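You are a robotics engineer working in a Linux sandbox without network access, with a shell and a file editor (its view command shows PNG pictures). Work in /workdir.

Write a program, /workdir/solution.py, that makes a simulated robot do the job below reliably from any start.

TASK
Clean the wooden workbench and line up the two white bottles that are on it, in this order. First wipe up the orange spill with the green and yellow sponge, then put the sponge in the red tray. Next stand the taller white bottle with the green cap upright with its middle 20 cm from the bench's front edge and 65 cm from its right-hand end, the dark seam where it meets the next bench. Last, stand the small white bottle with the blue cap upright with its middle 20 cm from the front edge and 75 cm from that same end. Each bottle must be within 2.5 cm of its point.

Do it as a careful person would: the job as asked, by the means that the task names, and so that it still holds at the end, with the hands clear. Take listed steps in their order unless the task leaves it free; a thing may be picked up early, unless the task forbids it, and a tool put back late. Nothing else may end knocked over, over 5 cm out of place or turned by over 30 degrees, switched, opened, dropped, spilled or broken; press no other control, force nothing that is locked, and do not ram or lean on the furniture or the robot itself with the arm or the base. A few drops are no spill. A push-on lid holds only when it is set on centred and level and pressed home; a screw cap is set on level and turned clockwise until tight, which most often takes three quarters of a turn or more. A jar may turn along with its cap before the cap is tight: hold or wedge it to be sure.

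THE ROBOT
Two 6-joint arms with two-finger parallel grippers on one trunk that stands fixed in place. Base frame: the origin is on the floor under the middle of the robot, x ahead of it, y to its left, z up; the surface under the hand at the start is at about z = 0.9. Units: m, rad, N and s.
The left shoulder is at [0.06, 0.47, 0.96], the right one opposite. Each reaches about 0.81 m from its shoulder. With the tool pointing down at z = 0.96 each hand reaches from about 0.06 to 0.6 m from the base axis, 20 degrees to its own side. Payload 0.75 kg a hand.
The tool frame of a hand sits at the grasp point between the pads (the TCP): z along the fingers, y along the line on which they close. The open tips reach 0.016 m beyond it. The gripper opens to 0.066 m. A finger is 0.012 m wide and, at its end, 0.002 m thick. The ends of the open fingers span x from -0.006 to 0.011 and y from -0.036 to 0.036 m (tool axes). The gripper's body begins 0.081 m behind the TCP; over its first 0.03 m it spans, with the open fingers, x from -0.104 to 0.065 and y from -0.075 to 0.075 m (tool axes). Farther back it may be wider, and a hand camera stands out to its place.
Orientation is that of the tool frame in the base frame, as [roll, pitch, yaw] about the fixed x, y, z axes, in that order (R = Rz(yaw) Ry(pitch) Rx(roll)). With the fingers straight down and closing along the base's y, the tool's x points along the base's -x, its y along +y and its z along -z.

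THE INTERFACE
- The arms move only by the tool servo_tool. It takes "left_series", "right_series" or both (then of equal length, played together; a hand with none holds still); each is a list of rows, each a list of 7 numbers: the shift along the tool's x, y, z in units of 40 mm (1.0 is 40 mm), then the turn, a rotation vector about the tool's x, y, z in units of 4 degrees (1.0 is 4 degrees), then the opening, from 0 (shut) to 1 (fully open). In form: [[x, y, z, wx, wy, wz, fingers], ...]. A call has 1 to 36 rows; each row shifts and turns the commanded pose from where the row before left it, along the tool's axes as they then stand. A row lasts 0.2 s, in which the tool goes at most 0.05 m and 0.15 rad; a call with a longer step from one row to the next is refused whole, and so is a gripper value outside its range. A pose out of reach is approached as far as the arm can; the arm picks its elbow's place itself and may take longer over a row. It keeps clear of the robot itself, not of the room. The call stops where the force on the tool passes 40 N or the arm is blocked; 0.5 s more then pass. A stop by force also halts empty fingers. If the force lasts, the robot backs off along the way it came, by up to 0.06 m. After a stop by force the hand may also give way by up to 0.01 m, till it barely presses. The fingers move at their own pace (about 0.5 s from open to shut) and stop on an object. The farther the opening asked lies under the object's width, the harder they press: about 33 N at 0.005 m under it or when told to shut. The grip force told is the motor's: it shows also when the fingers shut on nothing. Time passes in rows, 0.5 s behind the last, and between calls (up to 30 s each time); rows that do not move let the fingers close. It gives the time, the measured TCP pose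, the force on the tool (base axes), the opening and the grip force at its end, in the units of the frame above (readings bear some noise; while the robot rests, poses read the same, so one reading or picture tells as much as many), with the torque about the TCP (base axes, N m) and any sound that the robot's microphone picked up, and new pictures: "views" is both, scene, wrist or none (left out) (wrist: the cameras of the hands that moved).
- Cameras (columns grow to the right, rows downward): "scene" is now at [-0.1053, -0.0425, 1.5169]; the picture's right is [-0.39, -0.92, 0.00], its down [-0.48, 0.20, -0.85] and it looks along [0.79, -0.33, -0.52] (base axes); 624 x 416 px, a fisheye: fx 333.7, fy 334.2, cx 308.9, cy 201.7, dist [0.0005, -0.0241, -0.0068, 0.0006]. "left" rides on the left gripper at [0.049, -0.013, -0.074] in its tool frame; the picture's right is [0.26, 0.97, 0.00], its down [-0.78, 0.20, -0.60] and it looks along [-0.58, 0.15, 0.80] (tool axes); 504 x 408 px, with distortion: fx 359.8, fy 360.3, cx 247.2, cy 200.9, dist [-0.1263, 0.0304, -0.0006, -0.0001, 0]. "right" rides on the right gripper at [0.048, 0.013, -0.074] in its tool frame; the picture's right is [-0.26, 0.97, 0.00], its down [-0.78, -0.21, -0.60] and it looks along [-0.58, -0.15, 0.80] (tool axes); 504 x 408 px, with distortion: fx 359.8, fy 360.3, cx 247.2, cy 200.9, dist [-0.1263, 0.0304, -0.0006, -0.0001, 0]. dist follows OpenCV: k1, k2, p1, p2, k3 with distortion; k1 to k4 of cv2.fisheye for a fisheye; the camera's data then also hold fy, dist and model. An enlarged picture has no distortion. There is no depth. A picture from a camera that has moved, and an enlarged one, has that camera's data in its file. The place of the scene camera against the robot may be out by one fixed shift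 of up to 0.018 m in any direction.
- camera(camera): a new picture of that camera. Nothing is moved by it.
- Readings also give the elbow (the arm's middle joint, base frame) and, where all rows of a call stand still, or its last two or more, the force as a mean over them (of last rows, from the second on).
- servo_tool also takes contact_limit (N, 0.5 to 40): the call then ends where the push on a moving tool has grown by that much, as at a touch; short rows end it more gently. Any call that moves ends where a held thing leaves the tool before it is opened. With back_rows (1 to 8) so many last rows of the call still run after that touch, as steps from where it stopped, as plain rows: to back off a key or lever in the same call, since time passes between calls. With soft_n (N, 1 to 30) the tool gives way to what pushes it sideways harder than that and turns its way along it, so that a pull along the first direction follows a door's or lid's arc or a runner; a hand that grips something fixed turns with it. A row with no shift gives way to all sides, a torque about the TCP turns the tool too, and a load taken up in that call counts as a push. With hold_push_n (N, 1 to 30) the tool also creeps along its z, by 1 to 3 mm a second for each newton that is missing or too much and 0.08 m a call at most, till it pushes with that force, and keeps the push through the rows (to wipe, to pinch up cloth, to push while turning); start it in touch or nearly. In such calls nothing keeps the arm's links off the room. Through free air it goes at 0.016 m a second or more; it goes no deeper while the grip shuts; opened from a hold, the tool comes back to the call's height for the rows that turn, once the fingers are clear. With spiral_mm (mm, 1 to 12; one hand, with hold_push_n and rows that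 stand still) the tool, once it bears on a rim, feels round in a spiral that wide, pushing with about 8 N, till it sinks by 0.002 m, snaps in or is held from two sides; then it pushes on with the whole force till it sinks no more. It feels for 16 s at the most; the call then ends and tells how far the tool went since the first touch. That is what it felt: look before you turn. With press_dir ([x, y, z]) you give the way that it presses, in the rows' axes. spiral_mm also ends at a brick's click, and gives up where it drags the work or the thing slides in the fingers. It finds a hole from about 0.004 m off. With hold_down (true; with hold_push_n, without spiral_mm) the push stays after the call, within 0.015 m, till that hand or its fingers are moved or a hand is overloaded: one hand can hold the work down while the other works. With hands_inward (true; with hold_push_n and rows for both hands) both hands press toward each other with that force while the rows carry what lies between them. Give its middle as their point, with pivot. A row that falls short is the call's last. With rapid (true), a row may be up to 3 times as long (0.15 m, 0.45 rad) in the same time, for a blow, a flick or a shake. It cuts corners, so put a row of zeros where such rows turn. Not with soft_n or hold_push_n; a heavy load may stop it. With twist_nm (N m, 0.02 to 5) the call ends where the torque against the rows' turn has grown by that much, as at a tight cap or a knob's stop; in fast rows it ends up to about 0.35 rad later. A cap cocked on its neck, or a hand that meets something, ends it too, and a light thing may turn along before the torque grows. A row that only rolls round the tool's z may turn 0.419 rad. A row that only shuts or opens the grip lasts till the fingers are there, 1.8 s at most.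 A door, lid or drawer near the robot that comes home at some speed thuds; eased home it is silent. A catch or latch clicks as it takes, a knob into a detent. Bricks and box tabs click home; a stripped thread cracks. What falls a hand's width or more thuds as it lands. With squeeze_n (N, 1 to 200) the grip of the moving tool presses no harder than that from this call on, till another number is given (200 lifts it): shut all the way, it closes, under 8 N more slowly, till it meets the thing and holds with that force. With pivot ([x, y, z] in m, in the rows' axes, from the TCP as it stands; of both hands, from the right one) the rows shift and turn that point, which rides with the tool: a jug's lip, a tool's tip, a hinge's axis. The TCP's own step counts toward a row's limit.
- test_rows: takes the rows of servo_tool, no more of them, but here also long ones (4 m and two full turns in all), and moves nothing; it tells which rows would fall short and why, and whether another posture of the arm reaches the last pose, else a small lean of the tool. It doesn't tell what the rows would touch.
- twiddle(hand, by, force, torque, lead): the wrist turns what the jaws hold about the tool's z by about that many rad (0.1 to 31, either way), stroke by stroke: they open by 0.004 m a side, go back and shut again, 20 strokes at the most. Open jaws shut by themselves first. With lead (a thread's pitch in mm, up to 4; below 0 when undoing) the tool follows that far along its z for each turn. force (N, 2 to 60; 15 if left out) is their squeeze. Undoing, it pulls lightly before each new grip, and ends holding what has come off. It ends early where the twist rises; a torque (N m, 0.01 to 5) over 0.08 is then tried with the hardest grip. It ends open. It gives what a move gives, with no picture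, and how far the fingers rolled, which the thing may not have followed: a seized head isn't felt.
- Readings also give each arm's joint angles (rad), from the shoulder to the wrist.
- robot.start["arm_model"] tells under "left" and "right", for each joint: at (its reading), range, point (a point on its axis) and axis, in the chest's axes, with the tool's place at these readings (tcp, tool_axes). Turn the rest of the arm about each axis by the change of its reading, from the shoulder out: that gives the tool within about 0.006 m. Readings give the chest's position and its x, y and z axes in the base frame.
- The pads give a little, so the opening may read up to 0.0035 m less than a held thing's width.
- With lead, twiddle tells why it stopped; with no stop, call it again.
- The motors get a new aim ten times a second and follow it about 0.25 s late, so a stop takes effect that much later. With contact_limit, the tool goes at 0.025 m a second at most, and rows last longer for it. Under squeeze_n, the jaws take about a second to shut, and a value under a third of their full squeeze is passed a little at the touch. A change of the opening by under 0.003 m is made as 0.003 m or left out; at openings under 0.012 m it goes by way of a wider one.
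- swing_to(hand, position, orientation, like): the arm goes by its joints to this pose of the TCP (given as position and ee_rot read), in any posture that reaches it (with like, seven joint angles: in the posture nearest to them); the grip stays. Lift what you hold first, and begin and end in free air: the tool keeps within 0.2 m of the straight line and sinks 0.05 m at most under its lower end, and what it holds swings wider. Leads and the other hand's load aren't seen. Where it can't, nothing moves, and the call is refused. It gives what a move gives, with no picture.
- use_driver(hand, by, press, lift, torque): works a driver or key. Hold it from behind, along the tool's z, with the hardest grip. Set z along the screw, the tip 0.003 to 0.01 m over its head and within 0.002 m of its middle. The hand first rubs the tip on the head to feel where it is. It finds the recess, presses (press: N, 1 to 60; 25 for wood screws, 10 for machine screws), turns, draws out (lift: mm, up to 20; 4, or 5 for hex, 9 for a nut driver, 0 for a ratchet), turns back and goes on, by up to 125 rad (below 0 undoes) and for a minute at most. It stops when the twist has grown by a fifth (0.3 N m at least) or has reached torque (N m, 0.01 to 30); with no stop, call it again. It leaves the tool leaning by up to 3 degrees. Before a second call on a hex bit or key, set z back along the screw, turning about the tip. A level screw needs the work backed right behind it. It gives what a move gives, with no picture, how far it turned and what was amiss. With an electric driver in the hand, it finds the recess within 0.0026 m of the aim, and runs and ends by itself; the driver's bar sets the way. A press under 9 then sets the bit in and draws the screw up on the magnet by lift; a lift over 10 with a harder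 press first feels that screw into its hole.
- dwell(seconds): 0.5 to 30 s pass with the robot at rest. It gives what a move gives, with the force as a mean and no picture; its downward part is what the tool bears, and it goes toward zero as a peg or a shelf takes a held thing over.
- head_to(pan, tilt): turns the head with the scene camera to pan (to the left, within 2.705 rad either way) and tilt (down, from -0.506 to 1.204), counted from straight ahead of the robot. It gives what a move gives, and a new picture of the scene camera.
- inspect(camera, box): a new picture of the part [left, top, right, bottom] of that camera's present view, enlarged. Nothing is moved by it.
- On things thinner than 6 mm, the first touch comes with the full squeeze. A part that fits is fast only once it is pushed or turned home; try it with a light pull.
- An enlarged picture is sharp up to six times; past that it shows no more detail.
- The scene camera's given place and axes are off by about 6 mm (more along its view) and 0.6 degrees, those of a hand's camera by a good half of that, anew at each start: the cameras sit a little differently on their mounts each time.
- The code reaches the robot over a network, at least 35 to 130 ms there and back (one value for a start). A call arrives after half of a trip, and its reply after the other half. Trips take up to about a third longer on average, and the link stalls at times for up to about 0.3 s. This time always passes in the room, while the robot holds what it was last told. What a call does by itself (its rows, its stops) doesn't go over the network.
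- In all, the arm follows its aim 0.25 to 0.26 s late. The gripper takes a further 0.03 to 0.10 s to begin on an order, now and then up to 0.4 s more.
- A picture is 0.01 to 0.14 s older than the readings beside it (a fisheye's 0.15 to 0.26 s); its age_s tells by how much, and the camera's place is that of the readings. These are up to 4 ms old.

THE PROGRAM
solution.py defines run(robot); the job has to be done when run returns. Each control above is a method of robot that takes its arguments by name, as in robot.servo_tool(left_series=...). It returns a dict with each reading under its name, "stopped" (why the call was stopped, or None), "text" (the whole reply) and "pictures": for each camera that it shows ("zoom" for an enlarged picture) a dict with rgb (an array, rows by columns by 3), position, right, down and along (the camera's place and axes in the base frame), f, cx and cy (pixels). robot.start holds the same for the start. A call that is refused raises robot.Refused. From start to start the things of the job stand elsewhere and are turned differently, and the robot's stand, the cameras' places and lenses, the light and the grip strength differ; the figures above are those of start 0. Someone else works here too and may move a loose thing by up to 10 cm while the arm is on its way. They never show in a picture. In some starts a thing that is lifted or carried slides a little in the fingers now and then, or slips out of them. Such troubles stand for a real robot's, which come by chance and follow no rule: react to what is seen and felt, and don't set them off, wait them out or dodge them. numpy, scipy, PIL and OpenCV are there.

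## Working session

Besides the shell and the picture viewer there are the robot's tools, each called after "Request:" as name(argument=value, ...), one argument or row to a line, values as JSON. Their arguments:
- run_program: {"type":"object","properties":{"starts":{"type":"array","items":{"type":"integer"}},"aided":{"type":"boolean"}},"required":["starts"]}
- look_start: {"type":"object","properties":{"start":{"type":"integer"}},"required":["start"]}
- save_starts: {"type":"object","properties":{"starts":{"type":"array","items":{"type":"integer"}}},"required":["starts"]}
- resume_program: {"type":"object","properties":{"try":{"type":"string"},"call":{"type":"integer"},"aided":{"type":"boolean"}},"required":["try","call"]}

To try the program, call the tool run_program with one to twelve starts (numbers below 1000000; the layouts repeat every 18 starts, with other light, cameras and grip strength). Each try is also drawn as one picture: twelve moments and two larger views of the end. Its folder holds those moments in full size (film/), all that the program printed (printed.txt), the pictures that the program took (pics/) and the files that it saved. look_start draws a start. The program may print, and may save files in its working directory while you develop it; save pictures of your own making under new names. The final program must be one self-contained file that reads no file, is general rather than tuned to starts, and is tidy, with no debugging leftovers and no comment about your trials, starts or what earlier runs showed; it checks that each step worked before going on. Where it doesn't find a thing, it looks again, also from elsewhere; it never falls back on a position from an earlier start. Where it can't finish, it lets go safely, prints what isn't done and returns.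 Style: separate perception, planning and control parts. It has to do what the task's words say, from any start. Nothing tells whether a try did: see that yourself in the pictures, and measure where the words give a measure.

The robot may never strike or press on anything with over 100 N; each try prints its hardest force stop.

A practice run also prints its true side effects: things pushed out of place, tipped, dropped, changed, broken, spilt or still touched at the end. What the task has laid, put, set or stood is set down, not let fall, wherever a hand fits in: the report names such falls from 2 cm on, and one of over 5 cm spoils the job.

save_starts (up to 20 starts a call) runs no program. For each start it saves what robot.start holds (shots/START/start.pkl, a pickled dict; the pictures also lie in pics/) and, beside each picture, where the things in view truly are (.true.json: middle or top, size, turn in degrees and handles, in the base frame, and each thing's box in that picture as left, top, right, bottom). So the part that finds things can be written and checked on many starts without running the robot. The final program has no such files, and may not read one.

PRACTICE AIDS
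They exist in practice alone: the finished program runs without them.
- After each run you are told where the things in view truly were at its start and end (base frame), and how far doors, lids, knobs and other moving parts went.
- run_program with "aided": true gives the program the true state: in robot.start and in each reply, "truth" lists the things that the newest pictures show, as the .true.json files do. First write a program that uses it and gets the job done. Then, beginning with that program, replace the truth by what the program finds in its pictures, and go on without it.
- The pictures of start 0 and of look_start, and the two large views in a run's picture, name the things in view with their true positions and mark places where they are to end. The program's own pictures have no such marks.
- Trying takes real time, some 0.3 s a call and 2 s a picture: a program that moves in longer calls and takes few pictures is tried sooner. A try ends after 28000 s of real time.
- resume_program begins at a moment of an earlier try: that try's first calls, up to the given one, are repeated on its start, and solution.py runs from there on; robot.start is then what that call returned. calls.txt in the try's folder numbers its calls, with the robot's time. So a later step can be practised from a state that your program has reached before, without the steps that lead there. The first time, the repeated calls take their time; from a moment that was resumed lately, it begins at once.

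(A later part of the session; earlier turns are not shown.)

```bash
cd /workdir; sed -n 330,540p src/b_perception.py
```

```text
def cover_of(view, thing, places):
    """Where other things may cover the thing."""
    covered = silhouettes(view, {other: pose for other, pose in places.items() if other not in (thing, TRAY)}, 2)
    if thing is SPONGE and TRAY in places:
        for wall in TRAY.walls_facing(places[TRAY].inverse().apply(view.camera.position)):
            covered |= view.silhouette(places[TRAY].apply(wall))
    return covered


def arm_mask(view, balls):
    """The black pixels near the balls (x, y, z, radius) that stand for the arms."""
    near = np.zeros(view.rgb.shape[:2], np.uint8)
    depths = (balls[:, :3] - view.camera.position) @ view.camera.axes[:, 2]
    for pixel, radius, depth in zip(view.project(balls[:, :3]), balls[:, 3], depths):
        if depth > 0.15:
            cv2.circle(near, (int(pixel[0]), int(pixel[1])), int((radius + 0.02) * view.focal[0] / depth), 1, -1)
    return morph(view.colours.mask("arm") & (near > 0), cv2.MORPH_DILATE, 7)


def refit(view, thing, pose, hidden, reaches=(12, 6, 3, 3)):
    """Slides and turns a thing on the bench till it matches the view."""
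    return fit_pose(view, thing.parts(view.colours), pose, pose.position, FLAT_TURNS, FLAT_SHIFTS, reaches, hidden)


def bottle_likeness(view, bottle, feet, directions, own, white):
    """How well bottles with these feet and axes would match the masks of their colours, from 0 to 1."""
    sideways = unit(np.cross(directions, feet - view.camera.position))
    either = np.maximum(own, white)

    def share(mask, heights, sides, margin=0.0):
        marks = np.array([(h, s * (bottle.radius_at(h) + margin)) for h in heights for s in sides])
        points = feet[:, None] + marks[:, :1] * directions[:, None] + marks[:, 1:] * sideways[:, None]
        seen = view.sample(mask, points)
        return (np.nansum(seen, axis=1) + 0.25) / (np.isfinite(seen).sum(axis=1) + 0.5)

    cap = np.linspace(bottle.cap[0][1] + 0.002, bottle.height - 0.004, 3)
    shoulder = bottle.body[2][1]
    trunk = np.linspace(0.004, shoulder, 6)
    return (share(own, cap, (-0.5, 0, 0.5)) * share(either, trunk, (-0.75, 0, 0.75))
            * share(white, (shoulder - 0.004, shoulder), (-0.75, 0.75))
            * (1 - 0.7 * share(own, cap, (-1, 1), 0.005)) * (1 - 0.7 * share(either, trunk, (-1, 1), 0.005)))


def find_bottle(view, bottle, hidden):
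    """The pose of a standing or lying bottle, or None."""
    own, white = (np.where(hidden, np.nan, view.colours.mask(name)) for name in (bottle.colour, "white"))
    pixels = pixels_of(own > 0)
    pixels = pixels[::len(pixels) // 3000 + 1]
    cap_height = (bottle.cap[0][1] + bottle.height) / 2
    best = (0.0, None)
    for direction in [UP] + [level_direction(a) for a in np.radians(np.arange(0, 360, 10))]:
        standing = direction is UP
        caps = view.on_level(pixels, BENCH_Z + (cap_height if standing else bottle.radius))
        feet = caps[within_work_area(caps)] - cap_height * direction
        feet = feet if standing else feet[view.sample(white, feet + bottle.body[2][1] * direction) > 0.5]
        if len(feet):
            likeness = bottle_likeness(view, bottle, feet, np.tile(direction, (len(feet), 1)), own, white)
            score = likeness.max() * (1.0 if standing else 0.85)
            if score > best[0]:
                best = (score, Pose(feet[likeness.argmax()], axes_along(direction)))
    score, pose = best
    return refit(view, bottle, pose, hidden, (5, 3, 3))[0] if score > 0.3 else None


def find_box(view, thing, rests, hidden):
    """The pose of the tray or the sponge, which lies on the bench in one of the given ways; or None."""
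    parts = thing.parts(view.colours)
    marked, whole = (morph(parts[index][1] & ~hidden, cv2.MORPH_OPEN, 3) for index in (0, -1))

    def match(pose, blob):
        """The share of the blob and the silhouette together in which the right colour shows."""
        mark, silhouette = (view.silhouette(pose.apply(parts[index][0])) & ~hidden for index in (0, -1))
        if thing is SPONGE and pose.inverse().apply(view.camera.position)[2] < 0:
            mark &= ~view.silhouette(pose.apply(SPONGE.foam))
        return (silhouette & whole & (mark == marked)).sum() / (silhouette | blob).sum()

    least_area = (0.03 * view.focal[0] / np.linalg.norm(view.camera.position - (0.4, 0, BENCH_Z))) ** 2
    best = (0.55, None)
    for blob, rest in product(blobs(morph(whole, cv2.MORPH_CLOSE, 7), least_area), rests):
        middle = view.on_level(pixels_of(blob).mean(axis=0), BENCH_Z + max(rest.position[2], 0.02))
        if within_work_area(middle) and (blob & marked).any():
            guesses = [Pose.level((*middle[:2], BENCH_Z), a) @ rest for a in np.radians(np.arange(0, 180, 15))]
            guesses.sort(key=lambda guess: -match(guess, blob))
            for guess in guesses[:3] if match(guesses[0], blob) > 0.25 else []:
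                pose = refit(view, thing, guess, hidden)[0]
                best = max(best, (match(pose, blob), pose), key=lambda scored: scored[0])
    return best[1]


def find_thing(view, thing, hidden):
    if thing is TRAY:
        return find_box(view, TRAY, [IDENTITY], hidden)
    if thing is SPONGE:
        rolled = [Pose(np.zeros(3), turn((quarter * np.pi / 2, 0, 0))) for quarter in range(4)]
        return find_box(view, SPONGE, [SPONGE.laid(pose, np.zeros(3), 0) for pose in rolled], hidden)
    return find_bottle(view, thing, hidden)


def bare_share(view, thing, pose):
    """The share of the thing's silhouette in which bare bench shows."""
    margin = 0.005 * view.focal[0] / np.linalg.norm(pose.position - view.camera.position)
    inside = morph(view.silhouette(pose.apply(thing.skin)), cv2.MORPH_ERODE, 2 * int(margin) + 1)
    return (view.colours.mask("wood") & inside).sum() / max(inside.sum(), 1)


def displacement(thing, before, after):
    """How far a thing's surface has moved between two poses, its symmetries aside."""
    return cKDTree(after.apply(thing.skin)).query(before.apply(thing.skin))[0].max()


def bench_grid(low, high, spacing):
    ticks = [np.arange(a, b, spacing) for a, b in zip(low, high)]
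    return np.stack(np.meshgrid(*ticks, [BENCH_Z], indexing="ij"), -1)[:, :, 0]


def find_orange(view, corner, least_area):
    """Points all over the patches that are both redder and more saturated than the wood."""
    colours, spacing = view.colours, 0.002
    bare = morph(colours.mask("wood"), cv2.MORPH_ERODE, 7)
    orange = (cv2.medianBlur(colours.hue, 5) < WOOD_HUE - 1.8) & (cv2.medianBlur(colours.saturation, 5) > 0.55)
    grid = bench_grid((corner.position[0] + 0.01, -0.58), (0.72, 0.58), spacing)
    patches = blobs(view.sample(orange & bare, grid) > 0.5, least_area / spacing**2)
    return [grid[patch] for patch in sorted(patches, key=np.sum, reverse=True)]


def find_clutter(view, corner, places):
    """Points over the places where other things cover the wood: the large ones, and all of them."""
    grid = bench_grid((corner.position[0] + 0.02, -0.58), (0.72, 0.58), 0.005)
    other = view.sample(~view.colours.mask("wood") & ~silhouettes(view, places, 6), grid) > 0.5
    return grid[morph(other, cv2.MORPH_OPEN, 8)] + 0.03 * UP, grid[morph(other, cv2.MORPH_OPEN, 3)]


# ---- The things, seen from a hand ------------------------------------------------------------

FULL_GAP = 0.066


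def finger_solid(side, gap, base=-0.02):
    """A finger from its tip back to z = base, in the tool frame."""
    share = (0.016 - base) / 0.036
    ends = [(0.016, -0.0012, 0.0085, 0.001),
            (base, -0.0012 - 0.0066 * share, 0.0085 + 0.0083 * share, 0.001 + 0.0125 * share)]
    return np.array([(x, side * (gap / 2 + y), z) for z, x0, x1, thickness in ends
                     for x in (x0, x1) for y in (0, thickness)])


def calibrate_on_fingers(view, gap):
    """The hand camera's true pose in the tool frame, from a view given in that frame; or None."""
    parts = [(finger_solid(side, gap), view.colours.mask("dark")) for side in (-1, 1)]
    seen, support = fit_pose(view, parts, IDENTITY, view.camera.position, 0.005, 0.004, (30, 15, 6, 3, 3))
    return seen.inverse() @ view.camera if support > 0.45 else None


def finger_mask(view, hand, gap):
    fingers = [view.silhouette(hand.apply(finger_solid(side, gap, base=-0.04))) for side in (-1, 1)]
    return morph(fingers[0] | fingers[1], cv2.MORPH_DILATE, 7)


def search_near(view, parts, pose, hidden, reach=0.03):
    """Shifts a thing by up to reach to where it best covers its colours."""
    marks = []
    for solid, mask in parts:
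        points, _ = view.outline(pose.apply(solid), 0.004)
        outward = unit(points - points.mean(axis=0))
        image = np.where(hidden, np.nan, mask)
        marks += [(image, points - 0.003 * outward, 1), (image, points + 0.004 * outward, -1)]
    ticks = np.arange(-reach, reach + 0.001, 0.003)
    shifts = np.array(list(product(ticks, ticks, (-0.012, 0, 0.012)))) @ view.camera.axes.T
    scores = -0.1 * np.linalg.norm(shifts, axis=1) / reach
    for image, points, sign in marks:
        seen = view.sample(image, points + shifts[:, None])
        scores += sign * (np.nansum(seen, axis=1) + 2) / (np.isfinite(seen).sum(axis=1) + 4) / len(parts)
    return pose.shifted(shifts[scores.argmax()])


def sight_from_hand(view, thing, expected, hand, gap, search=True):
    """Where a hand's camera sees a thing that should be near the expected pose, or None."""
    parts, hidden = thing.parts(view.colours), finger_mask(view, hand, gap)
    if thing is SPONGE and expected.axes[2, 2] < 0.5:
        parts = parts[1:]
    guess = search_near(view, parts, expected, hidden) if search else expected
    seen, support = fit_pose(view, parts[:1], guess, guess.position, 0.04, 0.008, (24, 16, 8, 4, 3), hidden)
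    if support > 0.3 and thing in BOTTLES:
        # Shaded white is hard to tell from wood by its colour, so the body is matched by contrast.
        parts = [parts[0], (parts[1][0], view.rgb)]
        seen, support = fit_pose(view, parts, seen, seen.position, 0.04, 0.004, (14, 8, 4, 3), hidden)
    return seen if support > 0.45 else None


def lies_between_fingers(view, expected, hand, gap):
    """Whether the sponge lies flat between the open fingers, with no dent from a tip that has landed on it."""
    seen = sight_from_hand(view, SPONGE, expected, hand, gap, search=False)
    if not seen or abs(hand.inverse().apply(seen.position)[1]) > 0.007 or abs(seen.axes[2, 1]) > 0.17:
        return False
    top = view.silhouette(seen.apply(slab(0.05, 0.061, 0.001, (np.copysign(0.016, seen.axes[2, 2]),))))
    return (top & (view.colours.mask("wood") | view.colours.mask("red"))).sum() < 0.006 * top.sum()


def sight_held_bottle(view, bottle, expected, hidden):
    """Where the head sees a held bottle that should be near the expected pose, or None."""
    parts = bottle.parts(view.colours)
    guess = search_near(view, parts, expected, hidden)
    seen, support = fit_pose(view, parts, guess, guess.apply(bottle.grip_height * UP), (0.1, 0.1, 1e-4),
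                             (0.012, 0.012, 0.004), (24, 16, 8, 4, 3), hidden)
    return seen if support > 0.6 else None
```

```bash
cd /workdir; cat src/c_planning.py
```

```text
# ======================================================================================
# Planning: what the arms reach, what they keep clear of, and which way they go
# ======================================================================================

STANDOFF, LIFT = 0.08, 0.02
SPONGE_GRIP_DEPTH, TOPPLING_PUSH = 0.006, 0.055
FREE_DEPTH = 0.38  # Machines stand on the bench beyond this distance from its front edge.
HEADINGS = np.radians(np.arange(-180, 180, 12))
# How far the leading fingertip is outside the sponge's side and under its top, and how the hand leans.
STRADDLE = ((0.015, -0.012, 0.4), (0.015, 0.006, 0.4), (0.008, 0.007, 0.4), (0.001, 0.007, 0.4),
            (-0.003, 0.008, 0.32), (-0.006, 0.008, 0.22), (-0.009, 0.009, 0.11), (-0.012, 0.011, 0.0))
WIPING_PATTERN = np.array([(-1, -1), (-1, 1), (0, 1), (0, -1), (1, -1), (1, 1),
                           (-1, 1), (-1, 0), (1, 0), (1, -1), (-1, -1), (0, 0)])


def tool_pose(position, heading, tilt):
    """A hand whose fingers point down and are then swung toward the heading by the tilt."""
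    axes = turn(heading * UP) @ turn((0, -tilt, 0)) @ np.diag([-1.0, 1.0, -1.0])
    return Pose(np.asarray(position, float), axes)


def backed(hand, distance):
    return hand.shifted(-distance * hand.axes[:, 2])


def stands(pose):
    return pose.lean < 0.5


def stacked(poses):
    return np.array([pose.position for pose in poses]), np.array([pose.axes for pose in poses])


def dot(a, b):
    return (a * b).sum(axis=-1)


@dataclass(frozen=True, eq=False)
class Scene:
    """The bench's front right corner, the poses of the job's things, and points on other things.

    The hands keep clear of the clutter; nothing is put down on the litter, which includes small flat things.
    """
    corner: Pose
    places: dict
    clutter: np.ndarray
    litter: np.ndarray

    def having(self, thing, pose):
        return replace(self, places={**self.places, thing: pose})

    def in_tray(self, points, slack=0.0):
        return (abs(self.places[TRAY].inverse().apply(points)[..., :2]) < TRAY.inside / 2 + slack).all()

    def rests_in_tray(self):
        tray = self.places[TRAY]
        headings = heading_of(tray.axes[:, 0]) + np.radians([q + a for q in range(0, 360, 90) for a in (-12, 0, 12)])
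        return [rest for x, y in ((0, 0), (0.012, 0), (-0.012, 0), (0, 0.012), (0, -0.012))
                for rest in lying_on(SPONGE, self.places[SPONGE], tray.apply((x, y, TRAY.floor)), headings)]


@dataclass(frozen=True, eq=False)
class Load:
    """A held thing with its pose in the tool frame."""
    thing: object
    hold: Pose

    def hand_at(self, pose):
        return pose @ self.hold.inverse()

    def stays_up(self, hands):
        """Whether it keeps off the bench while the hand goes through these poses."""
        lowest = [(hand @ self.hold).apply(self.thing.skin)[:, 2].min() for hand in hands]
        return min(lowest) > min(lowest[0], lowest[-1], BENCH_Z + 0.012) - 0.003


class ArmShape:
    """An arm's reach and the room that it takes."""

    def __init__(self, start, side):
        model = start["arm_model"][side]
        shoulder, elbow, wrist = (np.array(model["point"][joint]) for joint in (1, 3, 5))
        self.side = side
        self.shoulder = shoulder + start["chest position"]
        self.upper, self.fore, self.hand = np.linalg.norm([elbow - shoulder, wrist - elbow, model["tcp"] - wrist], axis=1)
        sign = 1 if side == "left" else -1
        self.park = tool_pose((0.27, sign * 0.485 - 0.035, 1.15), 0, 0)
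        self.vantages = [tool_pose((0.4, sign * y, 1.15), -sign * np.pi / 2, 0) for y in (0.4, 0.15)]
        fingers = [(0.004, s * (FULL_GAP / 2 + y), z, r) for s in (-1, 1) for y, z, r in (
            (-0.003, 0.011, 0.006), (-0.001, 0, 0.009), (0.002, -0.015, 0.012), (0.005, -0.035, 0.016),
            (0.012, -0.06, 0.02))]
        rail = [(0, y, -0.1, 0.026) for y in (-0.054, -0.018, 0.018, 0.054)]
        mounts = [(0.049, -sign * 0.013, -0.08, 0.02), (-0.045, 0, -0.1, 0.03), (-0.085, 0, -0.09, 0.032)]
        self.hand_balls = np.array(fingers + rail + mounts + [(0, 0, z, 0.04) for z in (-0.13, -0.165, -0.2)])

    def _elbows_and_wrists(self, positions, axes):
        wrists = positions - self.hand * axes[:, :, 2]
        spans = np.linalg.norm(wrists - self.shoulder, axis=1, keepdims=True)
        outward = (wrists - self.shoulder) / spans
        along = np.minimum((self.upper**2 - self.fore**2 + spans**2) / (2 * spans), self.upper)
        upward = unit(UP - outward * outward[:, 2:])
        return self.shoulder + along * outward + np.sqrt((self.upper**2 - along**2).clip(0)) * upward, wrists

    def joint_angles(self, poses):
        """For each pose the angles of the three joints that place the wrist: swing, shoulder and elbow."""
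        elbows, wrists = self._elbows_and_wrists(*stacked(poses))
        outward = unit((wrists - self.shoulder) * (1, 1, 0))
        upper, fore = (np.arctan2(link[:, 2], dot(link, outward)) for link in (elbows - self.shoulder, wrists - elbows))
        return np.transpose([heading_of(outward.T), upper, fore - upper])

    def slack(self, pose):
        """How far at least friction keeps these joints behind their orders; it grows with the arm's leverage."""
        _, (wrist,) = self._elbows_and_wrists(*stacked([pose]))
        return np.array([0.0025, 0.0045 + 0.028 * np.linalg.norm((wrist - self.shoulder)[:2]), 0.007])

    def turned(self, pose, angles):
        """The hand's pose after these joints have turned on by the angles."""
        (elbow,), (wrist,) = self._elbows_and_wrists(*stacked([pose]))
        (swing, shoulder, bend), hinge = angles, unit(np.cross(wrist - self.shoulder, UP))
        return (Pose.motion(swing * UP, 0, self.shoulder) @ Pose.motion(shoulder * hinge, 0, self.shoulder)
                @ Pose.motion(bend * hinge, 0, elbow) @ pose)

    def ease(self, poses):
        """How freely the arm reaches each pose: 1 is with ease, below 0 is not at all."""
        positions, axes = stacked(poses)
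        elbows, wrists = self._elbows_and_wrists(positions, axes)
        forearm, fingers, closing = unit(wrists - elbows), axes[:, :, 2], axes[:, :, 1]
        elbow_axis, wrist_axis = unit(np.cross(UP, wrists - self.shoulder)), unit(np.cross(forearm, fingers))
        span = np.linalg.norm(wrists - self.shoulder, axis=1)
        bend, swivel, roll = (np.arccos(dot(a, b).clip(-1, 1))
                              for a, b in ((forearm, fingers), (elbow_axis, wrist_axis), (wrist_axis, closing)))
        return np.min([(self.upper + self.fore - 0.01 - span) / 0.03, (span - 0.2) / 0.05, (bend - 0.25) / 0.2,
                       (2.1 - bend) / 0.2, (1.9 - swivel) / 0.6, (2.9 - roll) / 0.3], axis=0).clip(max=1)

    def comfort(self, hand):
        """From 0 down: the further the hand is turned from facing away from the shoulder, the lower."""
        facing = heading_of(hand.axes[:, 1]) - np.pi / 2
        return -0.35 * abs(wrapped(facing - heading_of(hand.position - self.shoulder)))

    def balls(self, poses):
        """For each pose, balls (x, y, z, radius) that fill the hand and the forearm."""
        positions, axes = stacked(poses)
        elbows, wrists = self._elbows_and_wrists(positions, axes)
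        hand = positions[:, None] + self.hand_balls[:, :3] @ axes.transpose(0, 2, 1)
        forearm = wrists[:, None] + np.linspace(0.15, 1, 6)[:, None] * (elbows - wrists)[:, None]
        radii = np.tile(np.append(self.hand_balls[:, 3], [0.035] * 6), (len(poses), 1))
        return np.dstack([np.hstack([hand, forearm]), radii])


def grasps(thing, pose):
    """Hand poses that take the thing as it stands or lies, each with how much it is liked."""
    if thing is SPONGE:
        point = pose.position + (SPONGE.extent(pose)[2] / 2 - SPONGE_GRIP_DEPTH) * UP
        headings = heading_of(pose.axes[:, 0]) + np.array([0, np.pi])
        tilts, liked = (-20, 0, 12, 20, 25, 30, 38), 25
    elif stands(pose):
        point, headings, tilts, liked = pose.apply(thing.grip_height * UP), HEADINGS, (15, 25, 35, 45, 52, 58), 45
    else:
        point = pose.apply(thing.grip_height * UP) + 0.003 * UP
        headings = heading_of(pose.axes[:, 2]) + np.array([0, np.pi])
        tilts, liked = (-45, -35, 0, 20, 35, 45), 35
    return [(tool_pose(point, heading, np.radians(tilt)), -abs(tilt - liked) / 60)
            for heading in headings for tilt in tilts]


def fingertip(hand, side):
    """The lower corner of one open finger's end."""
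    return min(hand.apply([(x, side * FULL_GAP / 2, 0.016) for x in (-0.002, 0.011)]), key=lambda corner: corner[2])


def leant(hand, lean):
    """The hand, leant about its grasp point so that the finger on its +y side dips."""
    return replace(hand, axes=turn(lean * unit(np.cross(UP, hand.axes[:, 1]))) @ hand.axes)


def over_sponge(hand, lying, height):
    """The hand, raised or lowered till its lower fingertip is so high above the sponge's top."""
    top = lying.position[2] + SPONGE.extent(lying)[2] / 2
    return hand.shifted((top + height - min(fingertip(hand, side)[2] for side in (-1, 1))) * UP)


def standing_on(point):
    return [Pose.level(point, heading) for heading in HEADINGS]


def lying_on(thing, pose, point, headings=HEADINGS):
    """Poses of a thing that lies on a point, turned to each heading, with the same side down as now."""
    if thing is SPONGE:
        return [SPONGE.laid(pose, point, heading) for heading in headings]
    return [Pose(point + thing.radius * UP - thing.height / 2 * direction, axes_along(direction))
            for direction in map(level_direction, headings)]


@dataclass(frozen=True, eq=False)
class Pick:
    shape: ArmShape
    hand: Pose
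    load: Load
    score: float

    def is_like(self, other):
        return self.shape is other.shape and self.hand.is_near(other.hand, 0.02, 0.3)


class Planner:
    """Plans how to handle one thing among all the others. Picks that have failed are tried last."""

    def __init__(self, scene, shapes, thing=None, failed=()):
        self.scene, self.shapes, self.thing, self.failed = scene, shapes, thing, failed
        self.pose = scene.places.get(thing)
        skins = [pose.apply(other.skin) for other, pose in scene.places.items() if other is not thing]
        self.obstacles = cKDTree(np.vstack(skins + [scene.clutter]))

    def clearance(self, points):
        return self.obstacles.query(points, distance_upper_bound=0.12)[0]

    def merit(self, shape, poses, load=None, ample=0.022):
        """For each hand pose the lesser of its ease and its clearance: 1 is ample, below 0 is impossible."""
        merit = shape.ease(poses)
        reached = np.flatnonzero(merit > -0.5)
        if len(reached):
            poses = [poses[i] for i in reached]
            balls = shape.balls(poses)
            clearance = (self.clearance(balls[..., :3]) - balls[..., 3]).min(axis=1)
            if load:
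                skin = load.hold.apply(load.thing.skin[::3])
                carried = self.clearance(np.array([pose.apply(skin) for pose in poses]))
                clearance = np.minimum(clearance, carried.min(axis=1))
            x, _, z, radius = balls[:, balls[0, :, 3] > 0.015].T
            within = np.minimum(z - BENCH_Z, self.scene.corner.position[0] + FREE_DEPTH - x) - radius
            merit[reached] = np.min([merit[reached], (clearance - 0.005) / ample, within.min(axis=0) / 0.015], axis=0)
        return merit

    def stop_merit(self, shape, hands, load=None):
        """How well the hand can stand at each pose, come and go along its fingers, and lift its load."""
        merit = self.merit(shape, hands, load)
        for index in np.flatnonzero(merit > 0):
            hand = hands[index]
            passing = [backed(hand, STANDOFF * share) for share in (0.33, 0.67, 1)] + [hand.shifted(LIFT * UP)]
            merit[index] = min(merit[index], self.merit(shape, passing).min())
        return merit

    def route(self, shape, start, end, load=None):
        """Waypoints that lead safely from start to end, low down with a load; or None."""
        rotation = start.rotation_to(end)
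        rotations = [rotation] + [rotation - 2 * np.pi * unit(rotation)] * int(np.linalg.norm(rotation) > 2)
        sideways = unit(np.cross(UP, end.position - start.position))
        detours = sorted(((6 + 2 * steep if load else 0.5) * rise + 2 * abs(sidestep), rise, steep, sidestep)
                         for rise, steep in [(0, False), *product((0.025, 0.05, 0.09, 0.14), (False, True))]
                         for sidestep in (0, 0.05, -0.05, 0.1, -0.1, 0.16, -0.16))
        least_cost, best = np.inf, None
        for (cost, rise, steep, sidestep), rotation in product(detours, rotations):
            if cost > least_cost:
                break
            top = min(start.position[2], end.position[2]) + rise
            first, last = (pose.shifted(max(top - pose.position[2], 0) * UP) for pose in (start, end))
            middle = Pose((first.position + last.position) / 2 + sidestep * sideways, turn(rotation / 2) @ start.axes)
            waypoints = [first] * steep + [middle, last, end]
            poses = [start] + start.steps_through(waypoints, 0.015, 0.15)
            merit = self.merit(shape, poses, load, ample=0.04)
            cost += 0.5 * ((1 - merit) ** 3).sum()
            if cost < least_cost and merit.min() > min(merit[0], 0) - 0.05 and (not load or load.stays_up(poses)):
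                least_cost, best = cost, waypoints
        return best

    @cached_property
    def picks(self):
        """The possible ways to take the thing, best first."""
        hands, likings = zip(*grasps(self.thing, self.pose))
        picks = [Pick(shape, hand, Load(self.thing, hand.inverse() @ self.pose), merit + liking + shape.comfort(hand))
                 for shape in self.shapes
                 for merit, liking, hand in zip(self.stop_merit(shape, hands), likings, hands) if merit > 0]
        picks = [replace(pick, score=pick.score - 0.5 * sum(map(pick.is_like, self.failed))) for pick in picks]
        return sorted(picks, key=lambda pick: -pick.score)

    def set_downs(self, shape, load, rests):
        """The hand poses that leave the load in one of the rests, with their scores, best first."""
        hands = [load.hand_at(rest) for rest in rests]
        scored = [(merit + shape.comfort(hand), hand)
                  for merit, hand in zip(self.stop_merit(shape, hands, load), hands) if merit > 0]
        return sorted(scored, key=lambda entry: -entry[0])

    def carry(self, shape, start, load, rests):
        """The hand pose that leaves the load in a rest, and the way to just above it; or None."""
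        for _, hand in self.set_downs(shape, load, rests)[:4]:
            height = TRAY.height + 0.015 if self.scene.in_tray(hand.apply(load.hold.position)) else LIFT
            way = self.route(shape, start, hand.shifted(height * UP), load)
            if way:
                return hand, way
        return None

    def transfer(self, rests):
        """The best pick from which one arm can bring the thing to one of the rests, or None."""
        options = []
        for pick in self.picks:
            if options and pick.score + 1 < max(score for score, _ in options):
                break
            set_downs = self.set_downs(pick.shape, pick.load, rests)
            if set_downs:
                options.append((pick.score + set_downs[0][0], pick))
        for _, pick in sorted(options, key=lambda option: -option[0])[:5]:
            if self.carry(pick.shape, pick.hand.shifted(LIFT * UP), pick.load, rests):
                return pick
        return None

    def free_spots(self, shunned):
        """Open places on the bench, away from the shunned points, nearest to the thing first."""
        front = self.scene.corner.position[0]
        spots = bench_grid((front + 0.075, -0.35), (front + 0.26, 0.36), 0.035).reshape(-1, 3)
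        taken = cKDTree(np.vstack([shunned, self.scene.litter]))
        room = np.minimum(self.clearance(spots + 0.03 * UP), taken.query(spots)[0])
        cost = np.linalg.norm(spots - self.pose.position, axis=1) + 0.5 * abs(spots[:, 1]) - 4 * room.clip(max=0.12)
        return [spots[i] for i in np.argsort(cost) if room[i] > 0.075]

    def ways_to_rest(self, shunned):
        """Lists of poses in which the thing can rest on the free spots; the poses of a list are alike."""
        spots = self.free_spots(shunned)[:24:2]
        lying = [[rest] for spot in spots for rest in lying_on(self.thing, self.pose, spot, HEADINGS[::3])]
        if self.thing is SPONGE:
            return lying
        return [standing_on(spot) for spot in spots] + ([] if stands(self.pose) else lying)

    def put_aside(self, shunned, helps):
        """A pick and the rests that bring the thing to a free spot, where it helps the scene; or None."""
        for rests in self.ways_to_rest(shunned) if self.picks else ():
            pick = self.transfer(rests)
            if pick and helps(self.scene.having(self.thing, rests[0])):
                return pick, rests
        return None

    def straddle(self, pick):
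        """Hand poses that bring the fingers down round the sponge, which is nearly as broad as they open.

        The hand leans so that one fingertip goes down first, well outside the sponge. That finger keeps
        nudging the sponge while the hand rights itself, which leaves all the spare room to the other one.
        """
        _, breadth, height = SPONGE.extent(self.pose)

        def led_by(side):
            across, poses = side * pick.hand.axes[:, 1], []
            for outside, depth, lean in STRADDLE:
                hand = leant(pick.hand, side * lean)
                point = self.pose.position + (breadth / 2 + outside) * across + (height / 2 - depth) * UP
                poses.append(hand.shifted(point - fingertip(hand, side)))
            return poses

        return max(led_by(1), led_by(-1), key=lambda poses: self.merit(pick.shape, poses, pick.load).sum())

    def rocking(self, shape, hand):
        """Hand poses that lean it to either side, as far as there is room."""
        leans = [[leant(hand, side * lean) for lean in (0.3, 0.2, 0.1)] for side in (-1, 1)]
        return [poses[np.argmax(np.append(self.merit(shape, poses[:-1]), 1) > 0)] for poses in leans]

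    def toppling(self):
        """A pick of the sponge on its edge whose open hand can push it over, green face up if possible; or None."""
        for side, pick in product((-1, 1), self.picks):
            push = side * TOPPLING_PUSH * self.pose.axes[:, 2]
            landing = np.vstack([self.pose.apply(SPONGE.skin) + share * push for share in (0.6, 1.2)])
            hands = [pick.hand.shifted(share * push) for share in (0.5, 1)]
            on_bench = landing[:, 0].min() > self.scene.corner.position[0] + 0.01
            if on_bench and self.clearance(landing).min() > 0.01 and self.stop_merit(pick.shape, hands).min() > 0:
                return pick, push
        return None

    def strokes(self, shape, load, spill):
        """A score and the hand poses that rub the sponge to and fro over the spill's points; or None."""
        middle, size = (spill.min(axis=0) + spill.max(axis=0)) / 2, SPONGE.extent(self.pose)[:2]
        shares, best = np.linspace(1, 0, 6), None
        for rest in lying_on(SPONGE, self.pose, middle):
            centre, level = load.hand_at(rest), turn(heading_of(rest.axes[:, 0]) * UP)[:, :2]
            if shape.ease([centre])[0] < -0.5:
                continue
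            spots = (spill - middle) @ level
            sweep = np.maximum(abs(spots).max(axis=0) + 0.025 - size / 2, 0.022)
            offsets, merits = [], []
            for corner in WIPING_PATTERN * sweep:
                merit = self.merit(shape, [centre.shifted(level @ corner * share) for share in shares], load)
                if merit.max() > 0.2:
                    offsets.append(corner * shares[np.argmax(merit > 0.2)])
                    merits.append(merit[np.argmax(merit > 0.2)])
            if len(offsets) < 4:
                continue
            overhang = (size / 2 - abs(spots[:, None] - np.array(offsets))).min(axis=2).max(axis=1)
            score = 4 * np.mean((overhang / 0.015).clip(0, 1)) - 4 + np.mean(merits) + shape.comfort(centre)
            if (overhang > 0).mean() > 0.7 and (best is None or score > best[0]):
                best = (score, [centre.shifted(level @ offset) for offset in offsets])
        return best

    def wiping_pick(self, spill):
        """The best pick of the sponge for wiping, if possible one that also takes it to the tray; or None."""
        options, rests = [], self.scene.rests_in_tray()
        for pick in self.picks[:12]:
            strokes = self.strokes(pick.shape, pick.load, spill)
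            if strokes:
                onward = [1.5 + score for score, _ in self.set_downs(pick.shape, pick.load, rests)]
                options.append((pick.score + strokes[0] + max(onward, default=0), pick))
        return max(options, key=lambda option: option[0])[1] if options else None
```

```bash
cd /workdir; cat src/d_control.py
```

```text
# ======================================================================================
# Control: the head and the arms
# ======================================================================================

SHIFT_UNIT, TURN_UNIT = 0.04, np.radians(4)
ROW_LENGTH, ROW_TURN = 0.048, 0.145
STEPS_PER_CALL, STEPS_PER_LEG = 16, 4


def turn_per_row(step):
    return min(4 * step + 0.02, 0.14)


class Head:
    """Takes pictures with the scene camera, whose pose is calibrated on the robot's deck."""

    def __init__(self, robot):
        self.robot = robot
        self.wide = None
        self.mount = IDENTITY

    def aim(self, pan, tilt):
        """Turns the head; returns whether the camera could be calibrated there."""
        self.wide = View(self.robot.head_to(pan=pan, tilt=tilt)["pictures"]["scene"])
        given = self.wide.camera
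        true = calibrate_on_deck(self.wide)
        if true:
            self.mount = given.inverse() @ true
        self.wide.camera = given @ self.mount
        return true is not None

    def zoom(self, points):
        """An enlarged view that takes in the points."""
        pixels = self.wide.project(points)
        low = np.clip(pixels.min(axis=0), 0, self.wide.size - 61)
        high = np.clip(pixels.max(axis=0), low + 60, self.wide.size - 1)
        reply = self.robot.inspect(camera="scene", box=[int(value) for value in (*low, *high)])
        return View(reply["pictures"]["zoom"], self.wide.camera)


class Arm:
    """Moves one hand. Its poses are the motors' readings, corrected by what its camera has seen."""

    def __init__(self, robot, side):
        self.robot, self.side = robot, side
        self.shape = ArmShape(robot.start, side)
        self.reading = robot.start
        self.opening = 1.0
        self.lead = np.zeros(3)  # How far the orders are ahead of the three inner joints, within their slack.
        self.correction = IDENTITY
        self.camera_mount = None
        self.load = None
        self.astride = None  # The pose of the sponge while it lies between the open fingers.

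    def _read(self, name):
        return self.reading[f"{self.side}_{name}"]

    @property
    def motor_pose(self):
        return Pose(np.array(self._read("position"), float),
                    Rotation.from_euler("xyz", self._read("ee_rot")).as_matrix())

    @property
    def pose(self):
        return self.motor_pose @ self.correction

    @property
    def gap(self):
        return self._read("finger_gap")

    @property
    def is_gripping(self):
        return self.gap > 0.012 and self._read("grip_force") > 2

    def _servo(self, rows, **options):
        """Plays rows; returns why they were stopped, or None."""
        series = [[float(value) for value in row] for row in rows]
        self.reading = self.robot.servo_tool(**{f"{self.side}_series": series}, **options)
        return self.reading["stopped"]

    def _play(self, poses, **options):
        """Goes through poses of the motors in one call; returns why it was stopped, or None.

        A joint that reverses stands still till its order has crossed the slack, so that is added to the order.
        """
        poses = [self.motor_pose] + poses
        angles, orders = self.shape.joint_angles(poses), []
        for pose, change in zip(poses, np.diff(angles, axis=0, prepend=angles[:1])):
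            slack = self.shape.slack(pose)
            self.lead = np.clip(self.lead + 8 * change, -slack, slack)
            orders.append(self.shape.turned(pose, self.lead))
        orders[1:] = orders[0].steps_through(orders[1:], ROW_LENGTH, ROW_TURN)
        changes = [before.inverse() @ after for before, after in zip(orders, orders[1:])]
        stopped = self._servo([[*change.position / SHIFT_UNIT, *IDENTITY.rotation_to(change) / TURN_UNIT, self.opening]
                               for change in changes], **options)
        # A stop takes the orders back to where the joints are.
        self.lead = np.zeros(3) if stopped else self.lead + angles[-1] - self.shape.joint_angles([self.motor_pose])[0]
        return stopped

    def _check_load(self):
        """Tightens the grip and makes sure that the load is still in it."""
        if self.load:
            self.set_fingers(self.opening * FULL_GAP)
            if not self.is_gripping:
                name, self.load = self.load.thing.name, None
                raise Setback(f"the {name} slipped out of the hand")

    def follow(self, waypoints, step=0.03, **options):
        """Goes through the waypoints once."""
        ahead, hitches = [waypoint @ self.correction.inverse() for waypoint in waypoints], 0
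        while ahead:
            poses = self.motor_pose.steps_through(ahead, step, turn_per_row(step))
            leg, ahead = poses[:STEPS_PER_CALL], poses[STEPS_PER_CALL:]
            stopped = self._play(leg, **options)
            if stopped or not self.is_gripping:
                self._check_load()
            if stopped:
                # A soft load that gives in the grip, or the joints' friction, can stop a call in free air.
                hitches, step = hitches + (1 if "held thing" in stopped else 2), 0.7 * step
                if hitches > 4:
                    raise Setback(f"the {self.side} hand was {stopped}")
                ahead = poses[np.argmin([self.motor_pose.distance_to(pose) for pose in leg]):]

    def move(self, waypoints, step=0.03, tolerance=0.008):
        """Goes through the waypoints in short legs, each of which makes up for what the soft joints fell short."""
        poses, end = self.pose.steps_through(waypoints, step, turn_per_row(step)), waypoints[-1]
        for first in range(0, len(poses), STEPS_PER_LEG):
            self.follow(poses[first:first + STEPS_PER_LEG], step)
        for _ in range(3):
            if not self.pose.is_near(end, tolerance, 0.05):
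                self.follow([end], step)
        if self.pose.distance_to(end) > 0.02:
            raise Setback(f"the {self.side} hand did not get where it should")

    def rise(self, height):
        """Goes straight up. A hand that has been pressing down first has to take its push back."""
        top = self.pose.position[2] + height
        for _ in range(6):
            missing = top - self.pose.position[2]
            if missing < 0.006:
                return
            self.follow([self.pose.shifted(missing * UP)], 0.01)

    def lower(self, end, overrun):
        """Goes down a little at a time till the load's support holds the hand up, or by the overrun past the end.

        The joints are soft, so the hand's staying behind its orders shows a touch better than its force does.
        """
        self.follow([end.shifted(0.008 * UP)], 0.008)
        stalls = 0
        for _ in range(10):
            before = self.pose.position[2] - end.position[2]
            self.follow([end.shifted((before - 0.006) * UP)], 0.003)
            height = self.pose.position[2] - end.position[2]
            stalls = stalls + 1 if before - height < 0.0025 else 0
            if height < -overrun or stalls >= (1 if height < 0.003 else 3):
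                return

    def rub(self, strokes, force):
        self.follow(strokes, 0.015, hold_push_n=force, press_dir=list(-UP @ self.motor_pose.axes))

    def set_fingers(self, gap):
        self.opening = gap / FULL_GAP
        for _ in range(4):
            if not self._servo([[0] * 6 + [self.opening]] * 2):
                return

    def centred(self, pose):
        """The pose of a thing after the fingers have pushed it to midway between them."""
        return pose.shifted(-self.pose.inverse().apply(pose.position)[1] * self.pose.axes[:, 1])

    def grip(self, thing, pose, gap):
        self.set_fingers(gap)
        if not self.is_gripping:
            raise Setback(f"the fingers missed the {thing.name}")
        self.load, self.astride = Load(thing, self.pose.inverse() @ self.centred(pose)), None

    def let_go(self):
        self.load = None
        if self.opening < 1:
            self.set_fingers(FULL_GAP)

    def view(self):
        """A picture from the hand's camera, placed by its calibrated mount."""
        view = View(self.robot.camera(camera=self.side)["pictures"][self.side])
        view.camera = self.motor_pose.inverse() @ view.camera
        if self.camera_mount is None and self.gap > FULL_GAP - 0.002:
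            self.camera_mount = calibrate_on_fingers(view, self.gap)
        view.camera = self.pose @ (self.camera_mount or view.camera)
        return view

    def sight(self, thing, expected):
        return sight_from_hand(self.view(), thing, expected, self.pose, self.gap)

    def align_with(self, thing, pose, most_shift):
        """Corrects the hand's pose by where its camera sees a thing whose pose is known."""
        seen = self.sight(thing, pose)
        hand = seen and pose @ seen.inverse() @ self.pose
        if not hand or not hand.is_near(self.pose, most_shift, 0.25):
            raise Setback(f"the hand's camera does not see the {thing.name} where it was")
        self.correction = self.motor_pose.inverse() @ hand
```

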